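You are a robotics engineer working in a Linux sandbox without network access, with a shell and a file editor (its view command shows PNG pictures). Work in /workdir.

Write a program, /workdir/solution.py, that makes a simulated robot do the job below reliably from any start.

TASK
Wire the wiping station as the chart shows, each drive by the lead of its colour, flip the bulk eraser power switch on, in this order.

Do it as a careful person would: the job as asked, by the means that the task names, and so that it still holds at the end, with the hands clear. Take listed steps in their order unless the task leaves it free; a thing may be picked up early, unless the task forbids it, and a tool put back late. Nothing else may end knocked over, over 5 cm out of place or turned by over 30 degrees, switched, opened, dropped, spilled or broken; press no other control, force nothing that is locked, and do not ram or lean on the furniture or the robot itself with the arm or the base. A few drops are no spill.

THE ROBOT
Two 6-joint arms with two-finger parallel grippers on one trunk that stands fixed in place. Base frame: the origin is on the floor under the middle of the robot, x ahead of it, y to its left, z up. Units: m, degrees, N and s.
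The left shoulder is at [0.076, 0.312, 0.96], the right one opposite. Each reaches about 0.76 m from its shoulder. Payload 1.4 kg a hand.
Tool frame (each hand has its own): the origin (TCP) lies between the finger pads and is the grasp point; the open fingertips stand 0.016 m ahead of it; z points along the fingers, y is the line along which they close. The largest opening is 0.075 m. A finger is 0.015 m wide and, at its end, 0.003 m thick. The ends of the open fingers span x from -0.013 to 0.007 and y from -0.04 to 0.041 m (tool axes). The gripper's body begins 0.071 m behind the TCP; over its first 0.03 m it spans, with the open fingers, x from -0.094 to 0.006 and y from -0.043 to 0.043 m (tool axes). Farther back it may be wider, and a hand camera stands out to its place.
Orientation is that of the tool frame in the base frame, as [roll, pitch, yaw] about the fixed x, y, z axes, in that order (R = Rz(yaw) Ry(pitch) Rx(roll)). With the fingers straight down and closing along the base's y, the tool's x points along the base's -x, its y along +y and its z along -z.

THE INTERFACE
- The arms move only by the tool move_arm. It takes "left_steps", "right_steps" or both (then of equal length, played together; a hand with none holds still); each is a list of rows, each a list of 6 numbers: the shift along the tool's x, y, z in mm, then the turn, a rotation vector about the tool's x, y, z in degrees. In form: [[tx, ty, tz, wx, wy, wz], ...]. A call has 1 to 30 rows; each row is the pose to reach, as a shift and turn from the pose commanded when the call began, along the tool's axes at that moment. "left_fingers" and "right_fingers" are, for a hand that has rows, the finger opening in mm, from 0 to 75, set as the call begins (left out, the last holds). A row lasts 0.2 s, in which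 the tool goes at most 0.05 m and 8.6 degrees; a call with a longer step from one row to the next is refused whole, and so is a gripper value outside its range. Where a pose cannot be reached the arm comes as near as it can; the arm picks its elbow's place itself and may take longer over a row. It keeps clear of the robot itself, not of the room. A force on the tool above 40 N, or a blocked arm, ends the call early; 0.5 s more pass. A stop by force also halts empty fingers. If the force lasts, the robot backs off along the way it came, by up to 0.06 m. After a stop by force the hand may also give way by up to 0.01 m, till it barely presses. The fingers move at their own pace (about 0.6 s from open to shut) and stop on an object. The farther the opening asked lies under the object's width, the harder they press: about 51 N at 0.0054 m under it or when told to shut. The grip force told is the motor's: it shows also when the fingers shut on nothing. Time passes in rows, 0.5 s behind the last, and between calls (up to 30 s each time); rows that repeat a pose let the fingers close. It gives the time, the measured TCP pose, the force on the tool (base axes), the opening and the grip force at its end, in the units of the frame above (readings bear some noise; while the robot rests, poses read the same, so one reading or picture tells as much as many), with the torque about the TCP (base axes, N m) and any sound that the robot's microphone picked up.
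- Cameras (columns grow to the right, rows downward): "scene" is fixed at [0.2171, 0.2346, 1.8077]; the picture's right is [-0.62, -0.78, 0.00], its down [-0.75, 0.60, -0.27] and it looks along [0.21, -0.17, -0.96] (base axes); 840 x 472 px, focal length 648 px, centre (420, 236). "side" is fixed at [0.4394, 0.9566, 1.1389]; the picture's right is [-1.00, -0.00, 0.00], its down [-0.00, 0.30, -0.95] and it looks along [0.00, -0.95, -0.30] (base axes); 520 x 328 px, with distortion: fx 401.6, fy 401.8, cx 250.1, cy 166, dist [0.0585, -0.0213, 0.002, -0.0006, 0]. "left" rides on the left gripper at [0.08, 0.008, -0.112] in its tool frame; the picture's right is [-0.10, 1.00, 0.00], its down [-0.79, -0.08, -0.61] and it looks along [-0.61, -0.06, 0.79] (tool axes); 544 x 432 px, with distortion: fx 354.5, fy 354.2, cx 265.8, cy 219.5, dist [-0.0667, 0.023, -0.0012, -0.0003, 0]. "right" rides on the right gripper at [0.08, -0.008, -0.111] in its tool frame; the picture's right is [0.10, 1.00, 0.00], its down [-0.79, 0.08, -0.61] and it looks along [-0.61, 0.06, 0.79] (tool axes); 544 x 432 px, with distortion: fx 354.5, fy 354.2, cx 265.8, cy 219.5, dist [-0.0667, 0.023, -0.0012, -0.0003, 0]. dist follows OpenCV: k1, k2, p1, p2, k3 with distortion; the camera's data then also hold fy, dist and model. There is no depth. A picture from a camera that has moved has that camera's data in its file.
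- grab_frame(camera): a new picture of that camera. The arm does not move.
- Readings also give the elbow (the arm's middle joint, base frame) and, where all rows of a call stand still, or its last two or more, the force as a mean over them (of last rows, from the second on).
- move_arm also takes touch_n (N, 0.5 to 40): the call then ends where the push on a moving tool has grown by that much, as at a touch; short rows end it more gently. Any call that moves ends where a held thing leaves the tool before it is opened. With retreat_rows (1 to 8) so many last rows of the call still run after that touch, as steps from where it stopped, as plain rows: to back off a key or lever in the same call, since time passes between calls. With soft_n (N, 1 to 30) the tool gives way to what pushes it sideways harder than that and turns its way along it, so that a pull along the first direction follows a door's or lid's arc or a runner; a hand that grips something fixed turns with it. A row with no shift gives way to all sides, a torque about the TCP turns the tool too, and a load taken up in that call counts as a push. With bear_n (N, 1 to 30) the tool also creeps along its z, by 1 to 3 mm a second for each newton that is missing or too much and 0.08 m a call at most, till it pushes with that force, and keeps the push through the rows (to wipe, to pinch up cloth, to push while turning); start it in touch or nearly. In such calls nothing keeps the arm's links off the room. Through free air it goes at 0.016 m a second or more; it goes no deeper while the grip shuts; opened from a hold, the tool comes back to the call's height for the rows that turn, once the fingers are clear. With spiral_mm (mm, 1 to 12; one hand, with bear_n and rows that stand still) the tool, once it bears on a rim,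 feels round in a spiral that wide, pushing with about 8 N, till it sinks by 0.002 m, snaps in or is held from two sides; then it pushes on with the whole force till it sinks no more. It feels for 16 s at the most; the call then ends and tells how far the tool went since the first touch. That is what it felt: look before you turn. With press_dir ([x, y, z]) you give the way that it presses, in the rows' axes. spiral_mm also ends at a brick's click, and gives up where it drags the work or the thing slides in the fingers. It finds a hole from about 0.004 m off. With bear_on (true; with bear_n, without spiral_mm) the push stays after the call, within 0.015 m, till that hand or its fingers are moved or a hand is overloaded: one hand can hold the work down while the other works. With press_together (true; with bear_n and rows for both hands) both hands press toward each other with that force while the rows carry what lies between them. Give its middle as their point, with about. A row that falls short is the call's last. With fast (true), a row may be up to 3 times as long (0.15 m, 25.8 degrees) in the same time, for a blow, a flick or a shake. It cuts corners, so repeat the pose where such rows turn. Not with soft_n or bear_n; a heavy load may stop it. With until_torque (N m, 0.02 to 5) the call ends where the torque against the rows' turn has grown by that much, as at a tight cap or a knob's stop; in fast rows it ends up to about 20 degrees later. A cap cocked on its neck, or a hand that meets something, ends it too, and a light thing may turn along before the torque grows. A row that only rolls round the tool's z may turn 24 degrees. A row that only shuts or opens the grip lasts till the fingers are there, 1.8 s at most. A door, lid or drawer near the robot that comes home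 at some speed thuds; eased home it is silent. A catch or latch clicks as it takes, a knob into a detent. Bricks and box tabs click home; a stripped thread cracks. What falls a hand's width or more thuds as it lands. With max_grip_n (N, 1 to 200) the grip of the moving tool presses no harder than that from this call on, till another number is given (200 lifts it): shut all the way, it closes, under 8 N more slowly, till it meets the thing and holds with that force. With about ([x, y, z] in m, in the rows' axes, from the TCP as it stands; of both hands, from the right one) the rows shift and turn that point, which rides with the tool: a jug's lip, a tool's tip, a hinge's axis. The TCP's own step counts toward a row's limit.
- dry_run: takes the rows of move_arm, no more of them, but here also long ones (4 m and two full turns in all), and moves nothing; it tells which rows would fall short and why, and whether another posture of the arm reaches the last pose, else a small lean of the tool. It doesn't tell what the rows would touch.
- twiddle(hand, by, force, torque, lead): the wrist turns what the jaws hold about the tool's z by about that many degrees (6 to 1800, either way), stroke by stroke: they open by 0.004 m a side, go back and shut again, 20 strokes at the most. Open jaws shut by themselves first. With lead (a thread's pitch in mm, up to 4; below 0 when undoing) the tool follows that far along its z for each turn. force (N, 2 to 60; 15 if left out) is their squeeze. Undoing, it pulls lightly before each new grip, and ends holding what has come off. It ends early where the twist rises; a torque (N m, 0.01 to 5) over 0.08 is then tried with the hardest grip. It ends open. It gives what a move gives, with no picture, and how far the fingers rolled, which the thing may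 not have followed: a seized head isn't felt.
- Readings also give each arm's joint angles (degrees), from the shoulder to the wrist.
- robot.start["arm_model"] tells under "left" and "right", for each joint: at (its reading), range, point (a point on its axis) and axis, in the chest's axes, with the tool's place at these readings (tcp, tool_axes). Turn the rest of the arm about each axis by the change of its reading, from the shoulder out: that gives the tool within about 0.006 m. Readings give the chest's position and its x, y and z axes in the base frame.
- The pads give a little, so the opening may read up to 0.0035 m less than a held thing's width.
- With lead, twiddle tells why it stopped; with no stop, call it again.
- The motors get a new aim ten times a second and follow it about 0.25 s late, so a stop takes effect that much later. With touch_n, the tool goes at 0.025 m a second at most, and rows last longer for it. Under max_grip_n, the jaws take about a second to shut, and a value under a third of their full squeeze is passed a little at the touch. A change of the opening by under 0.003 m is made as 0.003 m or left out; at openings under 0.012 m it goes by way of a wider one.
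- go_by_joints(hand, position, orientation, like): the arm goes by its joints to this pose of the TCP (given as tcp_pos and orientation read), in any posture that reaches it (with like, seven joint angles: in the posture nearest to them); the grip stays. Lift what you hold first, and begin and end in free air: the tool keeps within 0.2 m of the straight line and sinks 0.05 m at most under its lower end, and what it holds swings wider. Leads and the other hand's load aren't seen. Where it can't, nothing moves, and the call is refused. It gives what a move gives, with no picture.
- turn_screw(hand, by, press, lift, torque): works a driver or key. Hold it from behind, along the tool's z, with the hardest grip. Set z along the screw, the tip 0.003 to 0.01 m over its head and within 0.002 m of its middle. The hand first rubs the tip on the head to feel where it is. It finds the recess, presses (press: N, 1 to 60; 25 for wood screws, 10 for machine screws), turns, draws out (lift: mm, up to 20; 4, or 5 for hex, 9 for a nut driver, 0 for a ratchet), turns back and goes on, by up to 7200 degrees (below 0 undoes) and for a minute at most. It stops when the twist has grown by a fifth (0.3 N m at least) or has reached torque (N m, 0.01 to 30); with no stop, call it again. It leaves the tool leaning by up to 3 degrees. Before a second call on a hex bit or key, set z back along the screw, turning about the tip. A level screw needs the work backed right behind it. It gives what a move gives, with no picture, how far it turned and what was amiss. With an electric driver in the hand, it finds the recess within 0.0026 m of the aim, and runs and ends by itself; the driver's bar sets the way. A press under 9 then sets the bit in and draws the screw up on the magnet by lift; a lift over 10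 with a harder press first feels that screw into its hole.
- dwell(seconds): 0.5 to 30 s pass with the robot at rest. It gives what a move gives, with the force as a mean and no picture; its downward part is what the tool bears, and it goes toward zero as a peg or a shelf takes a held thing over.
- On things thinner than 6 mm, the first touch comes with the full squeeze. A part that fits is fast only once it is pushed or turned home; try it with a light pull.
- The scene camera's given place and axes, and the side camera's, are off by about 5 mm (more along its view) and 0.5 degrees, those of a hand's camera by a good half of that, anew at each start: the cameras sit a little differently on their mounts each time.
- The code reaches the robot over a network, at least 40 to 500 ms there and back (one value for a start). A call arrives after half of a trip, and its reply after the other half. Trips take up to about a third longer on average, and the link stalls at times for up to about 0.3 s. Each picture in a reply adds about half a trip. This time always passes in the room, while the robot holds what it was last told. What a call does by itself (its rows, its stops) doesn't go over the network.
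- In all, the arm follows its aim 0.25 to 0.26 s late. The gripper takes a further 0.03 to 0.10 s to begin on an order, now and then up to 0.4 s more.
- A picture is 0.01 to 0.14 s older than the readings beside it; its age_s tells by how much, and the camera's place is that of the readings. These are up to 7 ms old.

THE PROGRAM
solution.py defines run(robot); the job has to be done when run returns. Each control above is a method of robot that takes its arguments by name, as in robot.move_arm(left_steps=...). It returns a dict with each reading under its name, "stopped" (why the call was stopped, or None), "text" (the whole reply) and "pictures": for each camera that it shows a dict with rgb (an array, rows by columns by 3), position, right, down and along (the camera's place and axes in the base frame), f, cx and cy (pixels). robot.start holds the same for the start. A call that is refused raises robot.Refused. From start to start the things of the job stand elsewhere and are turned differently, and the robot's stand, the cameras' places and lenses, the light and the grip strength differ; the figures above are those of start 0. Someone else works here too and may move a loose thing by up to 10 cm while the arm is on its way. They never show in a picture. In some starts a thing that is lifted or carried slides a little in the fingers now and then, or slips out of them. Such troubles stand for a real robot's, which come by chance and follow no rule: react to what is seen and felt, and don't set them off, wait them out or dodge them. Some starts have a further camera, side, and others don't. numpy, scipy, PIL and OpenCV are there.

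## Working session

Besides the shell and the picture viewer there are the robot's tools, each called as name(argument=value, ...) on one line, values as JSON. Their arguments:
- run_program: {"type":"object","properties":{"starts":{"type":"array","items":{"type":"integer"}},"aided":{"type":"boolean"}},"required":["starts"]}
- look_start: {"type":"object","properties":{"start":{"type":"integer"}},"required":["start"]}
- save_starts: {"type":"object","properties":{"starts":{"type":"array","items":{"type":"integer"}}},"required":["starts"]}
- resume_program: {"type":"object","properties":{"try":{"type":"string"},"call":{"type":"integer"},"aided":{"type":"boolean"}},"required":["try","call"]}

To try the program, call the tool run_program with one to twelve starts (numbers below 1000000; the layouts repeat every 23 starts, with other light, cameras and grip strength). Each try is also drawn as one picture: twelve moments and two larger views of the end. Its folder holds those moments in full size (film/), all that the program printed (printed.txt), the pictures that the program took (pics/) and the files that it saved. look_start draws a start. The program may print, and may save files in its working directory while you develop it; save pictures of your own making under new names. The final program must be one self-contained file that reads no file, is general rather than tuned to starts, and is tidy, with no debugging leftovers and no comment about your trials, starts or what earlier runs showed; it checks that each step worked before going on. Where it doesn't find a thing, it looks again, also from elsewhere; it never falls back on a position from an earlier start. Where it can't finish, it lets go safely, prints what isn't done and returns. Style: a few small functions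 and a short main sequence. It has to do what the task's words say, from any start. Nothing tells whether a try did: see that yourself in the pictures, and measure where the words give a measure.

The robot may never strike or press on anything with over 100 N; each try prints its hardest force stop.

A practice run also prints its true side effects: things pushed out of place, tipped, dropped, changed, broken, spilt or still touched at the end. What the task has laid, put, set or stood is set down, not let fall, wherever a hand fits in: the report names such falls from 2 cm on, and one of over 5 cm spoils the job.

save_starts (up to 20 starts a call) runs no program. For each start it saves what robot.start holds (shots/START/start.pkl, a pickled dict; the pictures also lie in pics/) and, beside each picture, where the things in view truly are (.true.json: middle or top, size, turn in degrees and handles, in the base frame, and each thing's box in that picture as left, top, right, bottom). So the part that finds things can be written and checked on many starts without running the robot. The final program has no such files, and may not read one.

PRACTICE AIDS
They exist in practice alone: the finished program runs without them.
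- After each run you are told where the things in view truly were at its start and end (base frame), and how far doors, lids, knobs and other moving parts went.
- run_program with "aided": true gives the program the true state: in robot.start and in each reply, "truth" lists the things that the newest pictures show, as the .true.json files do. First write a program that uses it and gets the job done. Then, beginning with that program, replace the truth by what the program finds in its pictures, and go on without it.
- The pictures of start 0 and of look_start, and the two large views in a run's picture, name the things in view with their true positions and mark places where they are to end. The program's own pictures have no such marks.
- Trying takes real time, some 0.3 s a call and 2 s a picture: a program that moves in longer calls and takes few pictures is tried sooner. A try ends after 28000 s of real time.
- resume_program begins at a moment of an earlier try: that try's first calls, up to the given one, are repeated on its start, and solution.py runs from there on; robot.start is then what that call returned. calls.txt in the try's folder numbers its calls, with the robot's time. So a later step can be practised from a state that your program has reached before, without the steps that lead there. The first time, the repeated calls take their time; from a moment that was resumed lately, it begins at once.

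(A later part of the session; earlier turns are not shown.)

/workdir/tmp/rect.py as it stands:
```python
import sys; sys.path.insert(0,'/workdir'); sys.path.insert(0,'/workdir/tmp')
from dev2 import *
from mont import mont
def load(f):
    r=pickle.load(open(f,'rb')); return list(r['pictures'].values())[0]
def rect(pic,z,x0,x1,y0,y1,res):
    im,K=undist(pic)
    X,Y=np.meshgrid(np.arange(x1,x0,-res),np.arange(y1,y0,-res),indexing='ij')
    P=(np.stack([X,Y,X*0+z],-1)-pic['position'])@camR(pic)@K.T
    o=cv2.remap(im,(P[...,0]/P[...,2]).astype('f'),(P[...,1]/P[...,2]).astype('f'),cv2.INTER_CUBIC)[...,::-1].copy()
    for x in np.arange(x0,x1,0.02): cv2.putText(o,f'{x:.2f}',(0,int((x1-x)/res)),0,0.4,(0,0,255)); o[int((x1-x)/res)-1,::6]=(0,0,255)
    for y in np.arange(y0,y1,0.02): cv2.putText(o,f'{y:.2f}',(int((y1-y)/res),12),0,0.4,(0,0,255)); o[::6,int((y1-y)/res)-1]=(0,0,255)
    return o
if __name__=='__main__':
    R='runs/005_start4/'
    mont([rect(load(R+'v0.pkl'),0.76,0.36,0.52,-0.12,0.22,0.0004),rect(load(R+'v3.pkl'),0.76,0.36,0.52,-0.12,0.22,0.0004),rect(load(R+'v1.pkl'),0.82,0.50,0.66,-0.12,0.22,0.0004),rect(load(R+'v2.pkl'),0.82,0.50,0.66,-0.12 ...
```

```bash
cd /workdir && ls && cat dev.py kin.py dev2.py
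```

```text
__pycache__
dev.py
dev2.py
kin.py
pics
runs
shots
solution.py
start0
tmp
import numpy as np, cv2, json, pickle, time
from scipy.spatial.transform import Rotation as Rot
np.set_printoptions(precision=4, suppress=True, linewidth=160)
def rpy(o): return Rot.from_euler('xyz', o, degrees=True).as_matrix()
def rv(v): return Rot.from_rotvec(v, degrees=True).as_matrix()
DOWN=np.diag([-1.,1,-1])
def toolR(yaw=0, tilt=0, roll=0):
    # tilt>0: fingers lean forward (camera goes low)
    return rv([0,0,yaw]) @ rv([0,-tilt,0]) @ rv([roll,0,0]) @ DOWN
class Dev:
    def __init__(s, robot):
        s.r=robot; s.last=robot.start; s.n=0; s.log=[]
    def pose(s,h):
        return np.array(s.last[h+'_tcp_pos']), rpy(s.last[h+'_orientation'])
    def call(s,name,**k):
        t=time.time()
        r=getattr(s.r,name)(**k)
        if 'left_tcp_pos' in r: s.last=r
        s.dt=time.time()-t
        return r
    def rows(s,h,p,R,step=45,turn=8):
        p0,R0=s.pose(h)
        d=R0.T@(np.array(p)-p0)*1000; w=Rot.from_matrix(R0.T@R).as_rotvec(degrees=True)
        n=int(max(1,np.ceil(np.linalg.norm(d)/step),np.ceil(np.linalg.norm(w)/turn)))
        return [list(map(float,np.r_[d,w]*(i+1)/n)) for i in range(n)]
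    def go(s,h,p,R,fingers=None,step=45,turn=8,hold=0,**k):
        rows=s.rows(h,p,R,step,turn)
        rows+= [rows[-1]]*hold
        if len(rows)>30: rows=rows[:30]
        k[h+'_steps']=rows
        if fingers is not None: k[h+'_fingers']=fingers
        r=s.call('move_arm',**k)
        q,Q=s.pose(h)
        print(f"go {h} t={r['t']} err={(q-p)*1000} rot={Rot.from_matrix(Q@R.T).as_rotvec(degrees=True)} F={r[h+'_ft_force']} w={r[h+'_grip_width']} J={r[h+'_joint angles']} stop={r['stopped']} pics={list(r.get('pictures',{}))} dt={s.dt:.1f}")
        return r
    def snap(s,cam,name):
        r=s.call('grab_frame',camera=cam)
        pickle.dump(dict(r,last=({k:v for k,v in s.last.items() if k!='pictures'})),open(name+'.pkl','wb'))
        cv2.imwrite(name+'.png',r['pictures'][cam]['rgb'][:,:,::-1])
        return r
import numpy as np
from dev import *
BASE={'left':np.array([0.06,0.3,0.96]),'right':np.array([0.06,-0.3,0.96])}
WRIST=np.array([-0.044,0,-0.1663]); L1=0.264; L2=np.hypot(0.245,0.06); A2=np.degrees(np.arctan2(0.06,0.245)); L3=0.074
LO=np.array([-140,-88,2,-88,-88,-118.]); HI=np.array([140,118,175,88,88,118.])
def ik(h,p,R):
    w=p+R@WRIST-BASE[h]
    q1=np.degrees(np.arctan2(w[1],w[0]))
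    M=rv([0,0,-q1])@R@DOWN
    ph,q6,q7=Rot.from_matrix(M).as_euler('YXZ',degrees=True)
    r=np.hypot(w[0],w[1])-0.02+L3*np.sin(np.radians(ph)); z=w[2]+L3*np.cos(np.radians(ph))
    c=(r*r+z*z-L1*L1-L2*L2)/(2*L1*L2)
    if abs(c)>1: return None
    e=np.arccos(c)
    q2=np.degrees(np.arctan2(r,z)-np.arctan2(L2*np.sin(e),L1+L2*np.cos(e)))
    q4=np.degrees(e)+A2
    return np.array([q1,q2,q4,ph-q2-q4+180,q6,q7])
def margin(h,p,R):
    q=ik(h,np.array(p),R)
    if q is None: return -99
    return min((q-LO).min(),(HI-q).min(),q[2]-A2)
def canon(h,J):
    J=np.array(J)[[0,1,3,4,5,6]]-[0,0,0,0,90,0]
    return J*([-1,1,1,1,1,1] if h=='left' else [1,1,1,1,-1,-1])
def fk(h,q):
    R1=rv([0,0,q[0]]); a=q[1]; b=a+q[2]-90; c=b+q[3]-90
    w=np.array([0.02,0,0])+rv([0,a,0])@[0,0,L1]+rv([0,b,0])@[0.245,0,0.06]+rv([0,c,0])@[0,0,-L3]
    R=R1@rv([0,c,0])@rv([q[4],0,0])@rv([0,0,q[5]])@DOWN
    return BASE[h]+R1@w-R@WRIST,R
def graspR(heading,lean,roll=0):
    # heading: direction of the plug's tip (deg); tool x along it, fingers leaning toward it
    return rv([0,0,heading-180])@rv([roll,0,0])@rv([0,lean,0])@DOWN
if __name__=='__main__':
    import pickle
    for i in range(9):
        l=pickle.load(open(f'runs/003_start0/a{i}.pkl','rb'))['last']
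        p=np.array(l['left_tcp_pos']);R=rpy(l['left_orientation'])
        print(ik('left',p,R),canon('left',l['left_joint angles']),(fk('left',ik('left',p,R))[0]-p).round(5))
    for hd in (-180,-135,-110,-90,-70,-45,0,45,90,135):
        print('heading',hd)
        for y in (0.35,0.27,0.2):
            print('  ',y,[int(margin('left',[x,y,0.755],graspR(hd,35))) for x in np.arange(0.34,0.7,0.03)])
    for a in (45,55):
        for x,z in ((0.42,0.79),(0.54,0.85),(0.54,0.9)):
            print(a,x,[int(margin('left',[x,y,z],toolR(0,a))) for y in (0.15,0.1,0.05,0,-0.05,-0.1)], ik('left',np.array([x,0,z]),toolR(0,a)))
from kin import *
def rvec(R): return Rot.from_matrix(R).as_rotvec(degrees=True)
class Arm:
    def __init__(s,d,h):
        s.d=d; s.h=h; s.cp,s.cR=d.pose(h)
    def pose(s): return s.d.pose(s.h)
    def play(s,poses,fingers=None,quiet=False,**k):
        rows=[list(map(float,np.r_[s.cR.T@(p-s.cp)*1000,rvec(s.cR.T@R)])) for p,R in poses]
        k[s.h+'_steps']=rows
        if fingers is not None: k[s.h+'_fingers']=fingers
        r=s.d.call('move_arm',**k)
        s.cp,s.cR=poses[-1]
        q,Q=s.pose(); h=s.h
        if not quiet: print(f"{h} t={r['t']} p={q} m-c={((q-s.cp)*1000).round(1)} rot={rvec(Q@s.cR.T).round(1)} F={r[h+'_ft_force']} w={r[h+'_grip_width']} dJ={(canon(h,r[h+'_joint angles'])-(ik(h,s.cp,s.cR) if ik(h,s.cp,s.cR) is not None else 0)).round(1)} stop={r['stopped']}")
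        if r['stopped'] or 'bear_n' in k: 
            print('   ',[l for l in r['text'].split('\n') if not l.startswith(('left_','right_','chest','t:'))]); s.cp,s.cR=q,Q
        return r
    def line(s,p,R,step=40,turn=8,frm=None):
        p0,R0=frm or (s.cp,s.cR); p=np.array(p,float)
        w=rvec(R0.T@R); n=int(max(1,np.ceil(np.linalg.norm(p-p0)*1000/step),np.ceil(np.linalg.norm(w)/turn)))
        return [(p0+(p-p0)*(i+1)/n,R0@rv(w*(i+1)/n)) for i in range(n)]
    def go(s,p,R=None,fingers=None,step=40,turn=8,hold=0,**k):
        R=s.cR if R is None else R
        L=s.line(p,R,step,turn); L+=[L[-1]]*hold
        while L:
            r=s.play(L[:30],fingers,**k); L=L[30:]
        return r
def undist(pic):
    K=np.array([[pic['f'],0,pic['cx']],[0,pic.get('fy',pic['f']),pic['cy']],[0,0,1]])
    return cv2.undistort(pic['rgb'],K,np.array(pic.get('dist',np.zeros(5)))),K
def camR(pic): return np.array([pic['right'],pic['down'],pic['along']]).T
def plugs(r,name): return [t for t in (r['truth']['things'] if isinstance(r['truth'],dict) else r['truth']) if t['name']==name+' drive plug']
def tolog():
    import sys; sys.stdout=open('log.txt','w',buffering=1)
B=np.array([0.45,1.1,1.0,1.1,0.9,1.2]); SG=np.array([1,1,-1,1,1,1])
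def settle(A,p,R):
    q=ik(A.h,np.array(p),R); amps=np.repeat(np.linspace(1.4,0.6,5)*np.resize([1,-1],5),2)
    return A.play([fk(A.h,q)]+[fk(A.h,q+a*B*SG) for a in amps]+[fk(A.h,q)],fast=True)
def swing(A,p,R,fingers=None):
    q0=ik(A.h,A.cp,A.cR); q1=ik(A.h,np.array(p,float),R); n=1
    while True:
        L=[fk(A.h,q0+(q1-q0)*i/n) for i in range(n+1)]
        if all(np.linalg.norm(a[0]-b[0])<.047 and np.linalg.norm(rvec(a[1].T@b[1]))<8.2 for a,b in zip(L,L[1:])): break
        n+=1
    L=L[1:]
    while L: r=A.play(L[:30],fingers); L=L[30:]
    return r
def sync(A):
    p,R=A.pose(); A.d.call('go_by_joints',hand=A.h,position=list(p),orientation=list(Rot.from_matrix(R).as_euler('xyz',degrees=True))); A.cp,A.cR=p,R
def jac(h,q):
    p,R=fk(h,q); J=[]
    for e in np.eye(6):
        p2,R2=fk(h,q+e*1e-3); J.append(np.r_[(p2-p)/np.radians(1e-3),rvec(R2@R.T)/1e-3])
    return np.array(J).T
def find(pic,guess):
    im,K=undist(pic); hsv=cv2.cvtColor(im,cv2.COLOR_RGB2HSV)
    m=((hsv[...,0]>45)&(hsv[...,0]<80)&(hsv[...,1]>80)).astype(np.uint8)
    m=cv2.morphologyEx(m,cv2.MORPH_OPEN,np.ones((17,17),np.uint8))
    n,l,st,c=cv2.connectedComponentsWithStats(m); out=[]
    for u in c[1:]:
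        ray=camR(pic)@np.linalg.inv(K)@np.r_[u,1]; out.append(pic['position']+ray*(0.748-pic['position'][2])/ray[2])
    return min(out,key=lambda p:np.linalg.norm(p-guess))
def held(A,name,col='green'):
    r=A.d.snap(A.h,name); t=min(plugs(r,col),key=lambda t:np.linalg.norm(t['centre']-A.pose()[0]))
    print('   plug',t['centre'],t['yaw'],t['tilt'],'in tool',(A.pose()[1].T@(t['centre']-A.pose()[0])*1000).round(1),'tool',Rot.from_matrix(A.pose()[1]@DOWN).as_euler('ZXY',degrees=True).round(1)); return np.array(t['centre'])
```

```bash
cd /workdir && cat solution.py && cat tmp/dims.py && cat tmp/mont.py && ls runs tmp
```

```text
import sys, os
sys.path.insert(0,'/workdir')
from dev2 import *
def run(robot):
    tolog()
    d=Dev(robot); rng=np.random.default_rng(0); data=[]
    for h,p in (('left',[0.57,0.08,0.93]),('right',[0.42,-0.05,0.84])):
        L=Arm(d,h); swing(L,p,toolR(0,52)); q0=ik(h,L.cp,L.cR)
        for k in range(10):
            if k%2==0: s=rng.choice([-1,1],6)
            else: s=-s
            q=q0+s*np.array([1,1.8,1.8,2.5,2.5,3])
            L.play([fk(h,q0),fk(h,q),fk(h,q)],fast=True,quiet=True); q1=ik(h,*L.pose())
            r=d.call('dwell',seconds=0.8); q2=ik(h,*L.pose())
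            F=r.get(h+'_mean force',r[h+'_ft_force']); tau=jac(h,q2).T@np.r_[F,r[h+'_wrist_torque']]
            data.append((h,s,q,q1,q2,tau))
        swing(L,[0.3,0.3 if h=='left' else -0.3,1.0],toolR(0,30))
    pickle.dump(data,open('data.pkl','wb'))
import sys; sys.path.insert(0,'/workdir'); sys.path.insert(0,'/workdir/tmp')
from dev2 import *
from rect import load, mont
from scipy.optimize import least_squares
import itertools
def T(p=(0,0,0),R=np.eye(3)):
    M=np.eye(4); M[:3,:3]=R; M[:3,3]=p; return M
def ap(M,P): return P@M[:3,:3].T+M[:3,3]
def block(lo,hi,c):
    lo=np.array(lo);hi=np.array(hi); m=(lo+hi)/2;h=(hi-lo)/2
    return np.array([m+np.array(s)*(h-c*(1-np.eye(3)[k])) for s in itertools.product((-1,1),repeat=3) for k in range(3)])
D0=dict(hp=.038,hz=.028,hf=-.0505,hb=.026,hl=.116,hr=-.1475,hc=.002,sw=.0138,sh=.0064,dp=.0437,dz=.102,df=-.027,db=.045,dw=.021,dc=.002,rz=.026,rf=-.045,rb=.055,rl=.132,rc=.003)
names=list(D0)
def rectv(y,z,D): return np.array([[a*D['sh']/2,y+b*D['sw']/2,z] for a,b in ((-1,-1),(-1,1),(1,1),(1,-1))])
def bodies(D):
    B=[(0,'hub',block([D['hf'],D['hr'],0],[D['hb'],D['hl'],D['hz']],D['hc'])),(1,'rack',block([D['rf'],-D['rl'],0],[D['rb'],D['rl'],D['rz']],D['rc']))]
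    B.append((0,'crease',np.array([[D['hf']+D['hc']/2,D['hr']+.004,D['hz']-D['hc']/2],[D['hf']+D['hc']/2,D['hl']-.004,D['hz']-D['hc']/2]])))
    for i in range(6):
        y=(2.5-i)*D['dp']
        B.append((1,'drive',block([D['df'],y-D['dw']/2,D["rz"]-.01],[D['db'],y+D['dw']/2,D['dz']],D['dc'])))
        B.append((1,'sock',rectv(y,D['dz'],D))); B.append((0,'sock',rectv((2.5-i)*D['hp'],D['hz'],D)))
    return B
def hidden(P,eye,boxes):
    out=np.zeros(len(P),bool)
    for M,V in boxes:
        Mi=np.linalg.inv(M); lo=V.min(0)+.0012; hi=V.max(0)-.0012
        a=ap(Mi,P); d=ap(Mi,eye)-a
        t1=(lo-a)/d; t2=(hi-a)/d
        tn=np.minimum(t1,t2).max(1); tf=np.maximum(t1,t2).min(1)
        out|=(tn<tf)&(tf>0)&(tn<1)
    return out
def proj(K,C,P):
    Q=ap(np.linalg.inv(C),P)@K.T; return Q[...,:2]/Q[...,2:]
GM=np.zeros((432,544),np.uint8)
cv2.fillPoly(GM,[np.array([[180,178],[194,190],[196,388],[280,388],[280,345],[376,338],[358,175],[372,166],[460,275],[544,330],[544,432],[70,432],[30,350],[110,270]])],1)
def run(sets):
    views=[]
    for si,(files,_) in enumerate(sets):
        for f in files:
            pic=load(f); im,K=undist(pic); views.append((si,im.astype('f'),K,T(pic['position'],Rot.from_matrix(camR(pic)).as_matrix()),f))
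    nd=len(names); ns=len(sets)
    x0=np.r_[[D0[n] for n in names],np.concatenate([s[1] for s in sets]),np.zeros(6*len(views))]
    def unpack(x):
        D=dict(zip(names,x[:nd])); o=x[nd:nd+6*ns].reshape(ns,2,3); c=x[nd+6*ns:].reshape(-1,6)
        O=[[T([a[0],a[1],.74],rv([0,0,np.degrees(a[2])])) for a in s] for s in o]
        C=[v[3]@T(k[:3],Rot.from_rotvec(k[3:]).as_matrix()) for v,k in zip(views,c)]
        return D,O,C
    x=x0.copy()
    for it,rng in enumerate([8,8,8,6,6,5,4,4,3,3,3,2,2,2,2]):
        D,O,C=unpack(x); B=bodies(D); obs=[]; ims=[]
        for vi,(si,im,K,_,f) in enumerate(views):
            boxes=[(O[si][b[0]],b[2]) for b in B if b[1] in('hub','rack','drive')]
            g=cv2.GaussianBlur(im,(0,0),0.7); dr=cv2.resize(im[...,::-1].astype(np.uint8),None,fx=2,fy=2,interpolation=cv2.INTER_CUBIC)
            for bi,(oi,kind,V) in enumerate(B):
                W=ap(O[si][oi],V)
                if ap(np.linalg.inv(C[vi]),W)[:,2].min()<0.02: continue
                uv=proj(K,C[vi],W); h=cv2.convexHull(uv.astype('f'),returnPoints=False).ravel()
                for a,b in list(zip(h,np.roll(h,-1)))[:1 if kind=='crease' else 99]:
                    L=np.linalg.norm(uv[b]-uv[a]); n=int(L/(3 if kind=='sock' else 6))
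                    if n<1: continue
                    if kind in ("hub","rack") and max(V[a,2],V[b,2])<V[:,2].min()+.004 and kind!='crease': continue
                    t=(np.arange(n)+.5)/n; P=W[a]+t[:,None]*(W[b]-W[a]); u=proj(K,C[vi],P)
                    nr=np.array([uv[b,1]-uv[a,1],uv[a,0]-uv[b,0]])/L
                    ok=(u>6).all(1)&(u<[538,426]).all(1)
                    ok[ok]=GM[u[ok,1].astype(int),u[ok,0].astype(int)]==0
                    ok&=~hidden(P,C[vi][:3,3],boxes)
                    if not ok.any(): continue
                    t=t[ok];u=u[ok]
                    s=np.arange(-rng-1,rng+1.01,.25); S=(u[:,None]+s[:,None]*nr).astype('f')
                    pr=cv2.remap(g,S[...,0],S[...,1],cv2.INTER_CUBIC)
                    if kind=='sock' and rng<5:
                        m=pr.min(2); e=2*m[:,4:-4]-m[:,8:]-m[:,:-8]
                    elif kind=='drive' and rng<5 and np.ptp(np.median(pr[:,0],0))>25:
                        ch=pr/(pr.sum(2,keepdims=True)+20); e=np.linalg.norm(pr[:,8:]-pr[:,:-8],axis=2)
                    else: e=np.linalg.norm(pr[:,8:]-pr[:,:-8],axis=2)
                    k=(e*np.exp(-.5*(s[4:-4]/rng)**2)).argmax(1); good=(e[np.arange(len(k)),k]>8)&(k>0)&(k<e.shape[1]-1)
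                    d=s[4:-4][k]
                    obs.append((vi,si,bi,a,b,t[good],nr,u[good]@nr+d[good]))
                    for q,dd,gg in zip(u,d,good): cv2.circle(dr,tuple(((q*2+.5)*8).astype(int)),8,(255,0,255) if gg and abs(dd)<1 else (0,0,255),-1,cv2.LINE_AA,3)
            ims.append(dr)
        def res(x,raw=False):
            D,O,C=unpack(x); B=bodies(D); Ms={}
            r=[]
            for vi,si,bi,a,b,t,nr,tg in obs:
                oi,_,V=B[bi]
                if (vi,oi) not in Ms: Ms[vi,oi]=views[vi][2]@(np.linalg.inv(C[vi])@O[si][oi])[:3]
                M=Ms[vi,oi]; Q=(V[a]+t[:,None]*(V[b]-V[a]))@M[:,:3].T+M[:,3]; r.append(Q[:,:2]@nr/Q[:,2]-tg)
            return np.concatenate(r)
        sig=np.r_[[1e-5 if n in ("hp","dc","hc","rc") and (it<8 or n=="hp") else .0003 if it<2 else .004 for n in names],np.full(6*ns,.05),np.tile([.003]*3+[.02]*3,len(views))]
        r0=res(x); J=np.stack([(res(x+1e-6*e)-r0)/1e-6 for e in np.eye(len(x))],1); dx=np.zeros(len(x))
        for k in range(8):
            r=r0+J@dx; w=1/(1+(r/(rng/6))**2)/(rng/2)**2
            dx=-np.linalg.solve(J.T@(J*w[:,None])+np.diag(1/sig**2),J.T@(w*r0)+(x-x0)/sig**2)
        x=x+dx; print(it,len(r0),np.median(abs(r0)))
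    print({n:round(v*1000,2) for n,v in zip(names,map(float,x))}); print(x[nd:nd+6*ns].reshape(-1,3)); print((x[nd+6*ns:].reshape(-1,6)*([1000]*3+[57.3]*3)).round(1))
    pickle.dump((unpack(x),[v[4] for v in views]),open('tmp/dims.pkl','wb'))
    return ims
if __name__=='__main__':
    R='runs/005_start4/'
    ims=run([([R+f'v{i}.pkl' for i in range(6)],[0.478,0.0573,-0.098,0.587,0.05,0.054])])
    mont([ims[i] for i in (1,2,3,4)],2,"tmp/a.png",0.75)
import cv2, sys, numpy as np
def mont(files, cols, out, scale=1.0):
    ims=[cv2.imread(f) if isinstance(f,str) else f for f in files]
    h=max(i.shape[0] for i in ims); w=max(i.shape[1] for i in ims)
    rows=(len(ims)+cols-1)//cols
    M=np.zeros((rows*h,cols*w,3),np.uint8)
    for k,i in enumerate(ims):
        M[k//cols*h:k//cols*h+i.shape[0],k%cols*w:k%cols*w+i.shape[1]]=i
    if scale!=1: M=cv2.resize(M,None,fx=scale,fy=scale,interpolation=cv2.INTER_AREA if scale<1 else cv2.INTER_CUBIC)
    cv2.imwrite(out,M)
if __name__=='__main__':
    mont(sys.argv[4:],int(sys.argv[2]),sys.argv[1],float(sys.argv[3]))
runs:
003_start0
004_start4
005_start4
006_start1
006_start2
007_start1
007_start2
008_start4
009_start4
009_start7

tmp:
a.png
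b.png
c.png
d.png
dims.pkl
dims.py
mont.py
rect.py
t.py
```

View /workdir/start0/pics/000_scene.png

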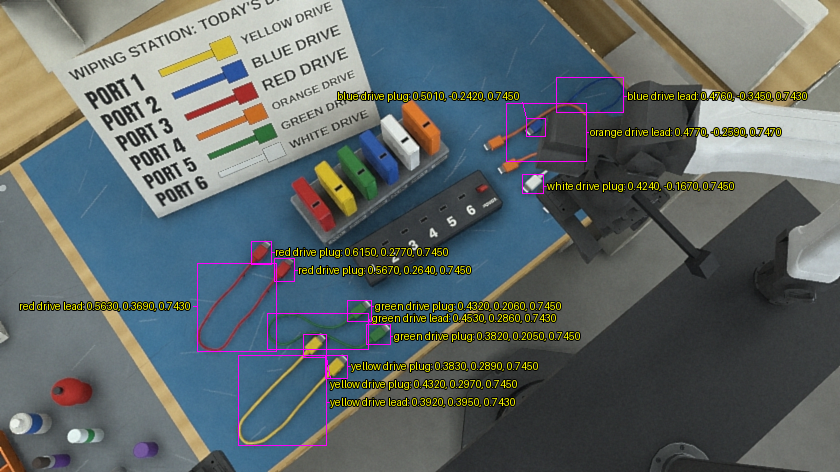

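```bash
cd /workdir && ls runs/008_start4 runs/004_start4 runs/005_start4; cat runs/008_start4/calls.txt | head -80; cat runs/008_start4/log.txt | head -80; cat shots/4/*/*scene*.true.json | head -c 3000; ls shots/4 shots/4/pics
```

```text
runs/004_start4:
c4.pkl
c4.png
c5.pkl
c5.png
c6.pkl
c6.png
c7.pkl
c7.png
calls.txt
film
film.png
g0.pkl
g0.png
g1.pkl
g1.png
g2.pkl
g2.png
g3.pkl
g3.png
g4.pkl
g4.png
g5.pkl
g5.png
g6.pkl
g6.png
g7.pkl
g7.png
pics
printed.txt
s2.pkl
s2.png
s4.pkl
s4.png
s5.pkl
s5.png
s6.pkl
s6.png
s7.pkl
s7.png
solution.py

runs/005_start4:
c0.pkl
c0.png
c1.pkl
c1.png
c2.pkl
c2.png
c3.pkl
c3.png
c4.pkl
c4.png
c5.pkl
c5.png
c6.pkl
c6.png
c7.pkl
c7.png
calls.txt
film
film.png
g0.pkl
g0.png
g1.pkl
g1.png
pics
printed.txt
r0.pkl
r0.png
r1.pkl
r1.png
r2.pkl
r2.png
r3.pkl
r3.png
r4.pkl
r4.png
r5.pkl
r5.png
s1.pkl
s1.png
sc0.pkl
sc0.png
sc1.pkl
sc1.png
sc2.pkl
sc2.png
sc3.pkl
sc3.png
sc4.pkl
sc4.png
sc5.pkl
sc5.png
sd0.pkl
sd0.png
sd1.pkl
sd1.png
sd2.pkl
sd2.png
sd3.pkl
sd3.png
sd4.pkl
sd4.png
sd5.pkl
sd5.png
solution.py
v0.pkl
v0.png
v1.pkl
v1.png
v2.pkl
v2.png
v3.pkl
v3.png
v4.pkl
v4.png
v5.pkl
v5.png

runs/008_start4:
calls.txt
d0.pkl
d0.png
d1.pkl
d1.png
d2.pkl
d2.png
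d3.pkl
d3.png
d4.pkl
d4.png
d5.pkl
d5.png
ds.pkl
ds.png
film
film.png
g0.pkl
g0.png
g1.pkl
g1.png
g2.pkl
g2.png
h0.pkl
h0.png
h1.pkl
h1.png
h2.pkl
h2.png
h3.pkl
h3.png
h4.pkl
h4.png
h5.pkl
h5.png
hs.pkl
hs.png
log.txt
pics
printed.txt
solution.py
1 1.8 s move_arm
2 5.0 s move_arm
3 5.9 s move_arm
4 8.9 s move_arm
5 9.0 s grab_frame
6 10.9 s move_arm
7 12.5 s move_arm
8 12.6 s grab_frame
9 13.8 s move_arm
10 14.6 s go_by_joints
11 14.6 s grab_frame
12 18.9 s move_arm
13 20.2 s move_arm
14 20.3 s grab_frame
15 23.3 s move_arm
16 23.4 s grab_frame
17 26.4 s move_arm
18 26.5 s grab_frame
19 41.1 s move_arm
20 41.1 s grab_frame
21 41.2 s grab_frame
22 42.4 s dwell
23 42.4 s grab_frame
24 44.4 s move_arm
25 44.5 s grab_frame
26 45.3 s go_by_joints
27 46.7 s move_arm
28 47.9 s move_arm
29 47.9 s grab_frame
30 51.0 s move_arm
31 51.0 s grab_frame
32 54.0 s move_arm
33 54.1 s grab_frame
34 72.9 s move_arm
35 73.0 s grab_frame
36 73.1 s grab_frame
37 74.2 s dwell
38 74.3 s grab_frame
39 76.3 s move_arm
40 76.3 s grab_frame
41 77.2 s go_by_joints
42 78.6 s move_arm
right t=1.8 p=[ 0.2968 -0.2991  1.0008] m-c=[-3.2  0.9  0.8] rot=[ 0.1  1.2 -2. ] F=[3.3, 0.0, 2.0] w=0.0749 dJ=[ 0.   0.5 -0.5  1.3 -0.2 -2. ] stop=None
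left t=5.0 p=[0.4513 0.2942 0.8512] m-c=[-8.7  4.2  1.2] rot=[ 1.2 -0.  -1.9] F=[-6.6, -1.7, 0.9] w=0.0317 dJ=[ 0.5 -0.9  0.7  1.2  1.6 -2.4] stop=None
left t=5.9 p=[0.4531 0.2924 0.7807] m-c=[-4.9  2.4  5.7] rot=[ 0.4  0.7 -0.3] F=[-0.7, 0.5, 0.9] w=0.0317 dJ=[ 0.4 -1.   0.3  1.7  0.8 -0.6] stop=None
left t=8.9 p=[0.4581 0.2905 0.7759] m-c=[0.1 0.5 0.9] rot=[-0.   0.2  0.2] F=[2.7, 0.4, -1.0] w=0.0317 dJ=[ 0.1 -0.1  0.   0.2  0.1  0.2] stop=None
left t=10.9 p=[0.4572 0.2911 0.7581] m-c=[ 2.3 -5.4 28.1] rot=[-0.1  0.1  0.1] F=[0.8, -0.1, -0.6] w=0.0317 dJ=[-0.8 -4.4  0.9  2.8 -0.3  1.1] stop=stopped in row 4 (left hand): the force on the tool changed by as much as was asked; the commanded pose now lies on the row's line, as far along as the tool got
    ["left joints allow a turn about the tool's z of: [190.0, -40.0]", "stopped in row 4 (left hand): the force on the tool changed by as much as was asked; the commanded pose now lies on the row's line, as far along as the tool got"]
left t=12.5 p=[0.457  0.2913 0.7583] m-c=[-0.2  0.2  0.2] rot=[-0.  -0.   0.1] F=[0.6, -0.1, -0.3] w=0.0161 dJ=[ 0.1 -0.   0.1  0.1  0.   0.1] stop=None
   plug [0.459, 0.289, 0.745] -178.0 90 in tool [-6.  -2.  12.1] tool [90.2  0.1 36.1]
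left t=13.8 p=[0.4585 0.2911 0.8503] m-c=[ 1.3  0.  -7.8] rot=[ 0.1 -0.1 -0. ] F=[0.0, 0.1, -1.8] w=0.0161 dJ=[-0.   0.9  0.3 -1.4  0.   0.2] stop=None
   plug [0.457, 0.288, 0.837] -178.0 90 in tool [-6.2 -1.6 12.2] tool [90.2  0.8 36.3]
left t=18.9 p=[0.4981 0.1482 0.9401] m-c=[-1.9 -1.8 -9.9] rot=[-0.8  2.3 -0.1] F=[5.5, -1.7, 0.7] w=0.0161 dJ=[ 0.2  1.2 -0.8  1.7 -1.3  1.2] stop=None
left t=20.2 p=[0.576  0.0683 0.9091] m-c=[-0.4  2.4  4.1] rot=[-0.7 -0.5 -0.8] F=[-5.5, 5.1, -0.6] w=0.0161 dJ=[ 0.4 -1.3  1.7 -1.5 -1.2 -0.7] stop=None
   plug [0.586, 0.07, 0.907] 95.0 3 in tool [-4.2  1.2  9.4] tool [  3.2  -0.7 -54.5]
left t=23.3 p=[0.5729 0.0662 0.8718] m-c=[-3.5  2.  -8.8] rot=[0.7 1.  0.1] F=[-1.5, -0.1, -2.8] w=0.0161 dJ=[ 0.   0.5  0.5  0.2  0.1 -0. ] stop=None
   plug [0.582, 0.065, 0.869] 95.0 2 in tool [-3.2 -1.9  8.9] tool [  4.1   0.7 -53. ]
left t=26.4 p=[0.5777 0.0665 0.878 ] m-c=[-3.1  1.4 -5.1] rot=[0.3 0.6 0.1] F=[-2.6, 0.4, -1.5] w=0.0161 dJ=[-0.   0.1  0.6  0.1  0.2  0.2] stop=None
   plug [0.587, 0.067, 0.876] 96.0 2 in tool [-3.9 -0.2  8.7] tool [  4.1   0.4 -53.4]
left t=41.1 p=[0.5938 0.0562 0.8552] m-c=[ 13.   -8.9 -27.9] rot=[-4.3 -7.9  0.5] F=[-0.4, -0.2, 7.2] w=0.0161 dJ=[ -0.3   3.5   7.4 -19.8   0.9   0.2] stop=None
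    ["left joints allow a turn about the tool's z of: [140.0, -90.0]", 'the left tool went since the first touch: [-0.0004, -0.0029, -0.0087]']
t: 41.1
left_tcp_pos: [0.5938, 0.0562, 0.8552]
left_orientation: [-169.8, 61.2, -166.9]
left_ft_force: [-0.4, -0.2, 7.2]
left_mean force: [-0.93, 0.08, 6.21]
left_wrist_torque: [0.05, 0.04, -0.05]
left_grip_width: 0.0161
left_grip_force: 51.8
left_joint angles: [30.8, 43.6, 0.0, 93.6, -14.7, 118.1, 22.2]
left_elbow: [0.234, 0.197, 1.1509]
right_tcp_pos: [0.2989, -0.3007, 1.0]
right_orientation: [-179.9, 9.3, 179.5]
right_ft_force: [-0.5, -1.1, -1.0]
right_mean force: [0.13, 0.09, -0.01]
right_wrist_torque: [-0.06, 0.02, 0.01]
right_grip_width: 0.0749
right_grip_force: 0.0
right_joint angles: [-0.1, -6.0, 0.0, 104.9, 71.9, 90.2, 0.4]
right_elbow: [0.052, -0.2999, 1.223]
left joints allow a turn about the tool's z of: [140.0, -90.0]
the left tool went since the first touch: [-0.0004, -0.0029, -0.0087]
chest position: [0.0, 0.0002, 0.9601]
chest axes: [[1.0, 0.0, 0.0001], [0.0, 1.0, 0.0], [-0.0001, 0.0, 1.0]]
   plug [0.604, 0.056, 0.858] 95.0 11 in tool [-7.2 -1.2  7.6] tool [  4.1  -4.9 -61.6]
   plug [0.604, 0.056, 0.858] 95.0 11 in tool [-7.2 -1.1  7.6] tool [  4.2  -4.9 -61.6]
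left t=44.4 p=[0.5847 0.0554 0.8587] m-c=[ -9.1  -0.8 -56.5] rot=[ 2.2  5.7 -1.2] F=[2.5, -1.3, -1.7] w=0.0161 dJ=[-0.1  5.5  0.   0.7 -1.4  0.2] stop=None
   plug [0.594, 0.054, 0.857] 94.0 5 in tool [-3.7 -1.9  8.6] tool [  3.3  -2.3 -56.1]
left t=46.7 p=[ 0.4744 -0.009   0.9171] m-c=[ 4.4 -9.  -2.9] rot=[-0.6  0.  -1.7] F=[5.1, -4.6, -0.1] w=0.0161 dJ=[ 0.1  1.4 -1.2 -1.3 -1.5 -1. ] stop=None
left t=47.9 p=[0.4601 0.0026 0.8303] m-c=[-5.7  4.5  1.3] rot=[0.9 1.  1. ] F=[-0.1, -0.8, 1.1] w=0.0161 dJ=[-0.3 -0.9  0.1  2.9  0.8  1.2] stop=None
   plug [0.469, -0.002, 0.83] 87.0 2 in tool [-5.4 -4.   7.5] tool [ -4.    0.8 -52.9]
left t=51.0 p=[0.464  0.0054 0.797 ] m-c=[-2.9  2.7 -5.8] rot=[0.5 0.7 0.2] F=[0.2, -0.9, -1.0] w=0.0161 dJ=[-0.1  0.5  0.3  0.2  0.1  0.3] stop=None
   plug [0.473, 0.005, 0.795] 87.0 2 in tool [-3.8  0.3  8.4] tool [ -4.8   0.5 -53.3]
left t=54.0 p=[ 0.4667 -0.0023  0.8006] m-c=[-3.   1.9 -2.7] rot=[0.3 0.4 0. ] F=[-0.9, 0.7, 0.1] w=0.0161 dJ=[-0.  -0.   0.6 -0.   0.   0.1] stop=None
   plug [0.476, -0.004, 0.799] 86.0 2 in tool [-4.3 -0.9  8.5] tool [ -5.    0.3 -53.6]
left t=72.9 p=[ 0.4589 -0.0046  0.7844] m-c=[-10.8  -0.4 -18.9] rot=[ -9.2 -10.3   5.8] F=[4.2, -1.0, 8.2] w=0.0161 dJ=[ -2.7   4.2  10.8 -25.7   7.2   5.5] stop=None
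    ["left joints allow a turn about the tool's z of: [150.0, -80.0]", 'the left tool went since the first touch: [-0.0075, 0.0029, -0.0028]']
t: 72.9
left_tcp_pos: [0.4589, -0.0046, 0.7844]
left_orientation: [-160.1, 63.3, -162.1]
left_ft_force: [4.2, -1.0, 8.2]
left_mean force: [-4.87, 1.74, 8.83]
left_wrist_torque: [0.03, -0.15, -0.03]
left_grip_width: 0.0161
left_grip_force: 51.6
left_joint angles: [47.1, 43.6, 0.0, 119.6, -40.7, 128.1, 31.2]
left_elbow: [0.1982, 0.152, 1.1511]
right_tcp_pos: [0.2989, -0.3007, 1.0]
right_orientation: [-179.9, 9.3, 179.5]
right_ft_force: [-0.3, 1.0, 1.5]
right_mean force: [0.03, 0.04, 0.01]
right_wrist_torque: [-0.02, -0.01, 0.0]
right_grip_width: 0.0749
right_grip_force: 0.0
right_joint angles: [-0.1, -6.0, 0.0, 104.9, 71.9, 90.2, 0.4]
right_elbow: [0.052, -0.2999, 1.223]
left joints allow a turn about the tool's z of: [150.0, -80.0]
the left tool went since the first touch: [-0.0075, 0.0029, -0.0028]
chest position: [0.0001, 0.0002, 0.9601]
chest axes: [[1.0, 0.0, 0.0], [0.0, 1.0, 0.0], [0.0, 0.0, 1.0]]
   plug [0.472, -0.003, 0.789] 91.0 16 in tool [-9.9  0.9  9.8] tool [ -0.   -8.8 -64.7]
   plug [0.472, -0.003, 0.789] 91.0 16 in tool [-9.9  0.9  9.8] tool [ -0.   -8.8 -64.7]
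{"time_s": 0.0, "things": [{"name": "red drive lead", "centre": [0.599, 0.374, 0.743], "corners": [[0.621, 0.439, 0.742], [0.582, 0.438, 0.742], [0.566, 0.294, 0.745], [0.616, 0.289, 0.745]], "top_z": 0.745, "box": [485, 384, 599, 451]}, {"name": "red drive plug", "centre": [0.564, 0.275, 0.745], "size": [0.017, 0.01, 0.043], "yaw": 174.0, "tilt": 90, "foot_top_z": [0.74, 0.75], "box": [470, 372, 498, 388]}, {"name": "red drive plug", "centre": [0.614, 0.27, 0.745], "size": [0.017, 0.01, 0.043], "yaw": 174.0, "tilt": 90, "foot_top_z": [0.74, 0.75], "box": [457, 396, 487, 414]}, {"name": "yellow drive lead", "centre": [0.393, 0.376, 0.743], "corners": [[0.413, 0.443, 0.742], [0.385, 0.446, 0.742], [0.362, 0.295, 0.745], [0.412, 0.292, 0.745]], "top_z": 0.745, "box": [519, 295, 617, 342]}, {"name": "yellow drive plug", "centre": [0.361, 0.275, 0.745], "size": [0.017, 0.01, 0.043], "yaw": 176.0, "tilt": 90, "foot_top_z": [0.74, 0.75], "box": [503, 286, 528, 299]}, {"name": "yellow drive plug", "centre": [0.411, 0.272, 0.745], "size": [0.017, 0.01, 0.043], "yaw": 176.0, "tilt": 90, "foot_top_z": [0.74, 0.75], "box": [494, 305, 520, 318]}, {"name": "green drive lead", "centre": [0.481, 0.391, 0.743], "corners": [[0.507, 0.308, 0.745], [0.496, 0.457, 0.742], [0.459, 0.458, 0.742], [0.457, 0.308, 0.745]], "top_z": 0.745, "box": [516, 335, 621, 384]}, {"name": "green drive plug", "centre": [0.458, 0.288, 0.745], "size": [0.017, 0.01, 0.043], "yaw": -180.0, "tilt": 90, "foot_top_z": [0.74, 0.75], "box": [497, 326, 523, 340]}, {"name": "green drive plug", "centre": [0.508, 0.289, 0.745], "size": [0.017, 0.01, 0.043], "yaw": -180.0, "tilt": 90, "foot_top_z": [0.74, 0.75], "box": [489, 348, 517, 363]}, {"name": "blue drive lead", "centre": [0.607, -0.291, 0.743], "corners": [[0.625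, -0.357, 0.742], [0.628, -0.207, 0.745], [0.578, -0.21, 0.745], [0.594, -0.361, 0.742]], "top_z": 0.745, "box": [119, 289, 207, 327]}, {"name": "blue drive plug", "centre": [0.578, -0.19, 0.745], "size": [0.017, 0.01, 0.043], "yaw": 3.0, "tilt": 90, "foot_top_z": [0.74, 0.75], "box": [206, 302, 231, 315]}, {"name": "blue drive plug", "centre": [0.628, -0.188, 0.745], "size": [0.017, 0.01, 0.043], "yaw": 3.0, "tilt": 90, "foot_top_z": [0.74, 0.75], "box": [189, 323, 215, 336]}, {"name": "white drive lead", "centre": [0.35, -0.23, 0.743], "corners": [[0.389, -0.153, 0.745], [0.34, -0.144, 0.745], [0.325, -0.292, 0.742], [0.359, -0.299, 0.742]], "top_z": 0.745, "box": [237, 213, 309, 248]}, {"name": "white drive plug", "centre": [0.343, -0.125, 0.745], "size": [0.017, 0.01, 0.043], "yaw": -10.0, "tilt": 90, "foot_top_z": [0.74, 0.75], "box": [308, 231, 328, 242]}, {"name": "white drive plug", "centre": [0.393, -0.134, 0.745], "size": [0.017, 0.01, 0.043], "yaw": -10.0, "tilt": 90, "foot_top_z": [0.74, 0.75], "box": [292, 245, 312, 257]}, {"name": "orange drive lead", "centre": [0.514, -0.268, 0.743], "corners": [[0.538, -0.33, 0.742], [0.531, -0.183, 0.745], [0.481, -0.188, 0.745], [shots/4:
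pics
start.pkl

shots/4/pics:
000_left.json
000_left.png
000_left.true.json
000_right.json
000_right.png
000_right.true.json
000_scene.json
000_scene.png
000_scene.true.json
000_side.json
000_side.png
000_side.true.json
```

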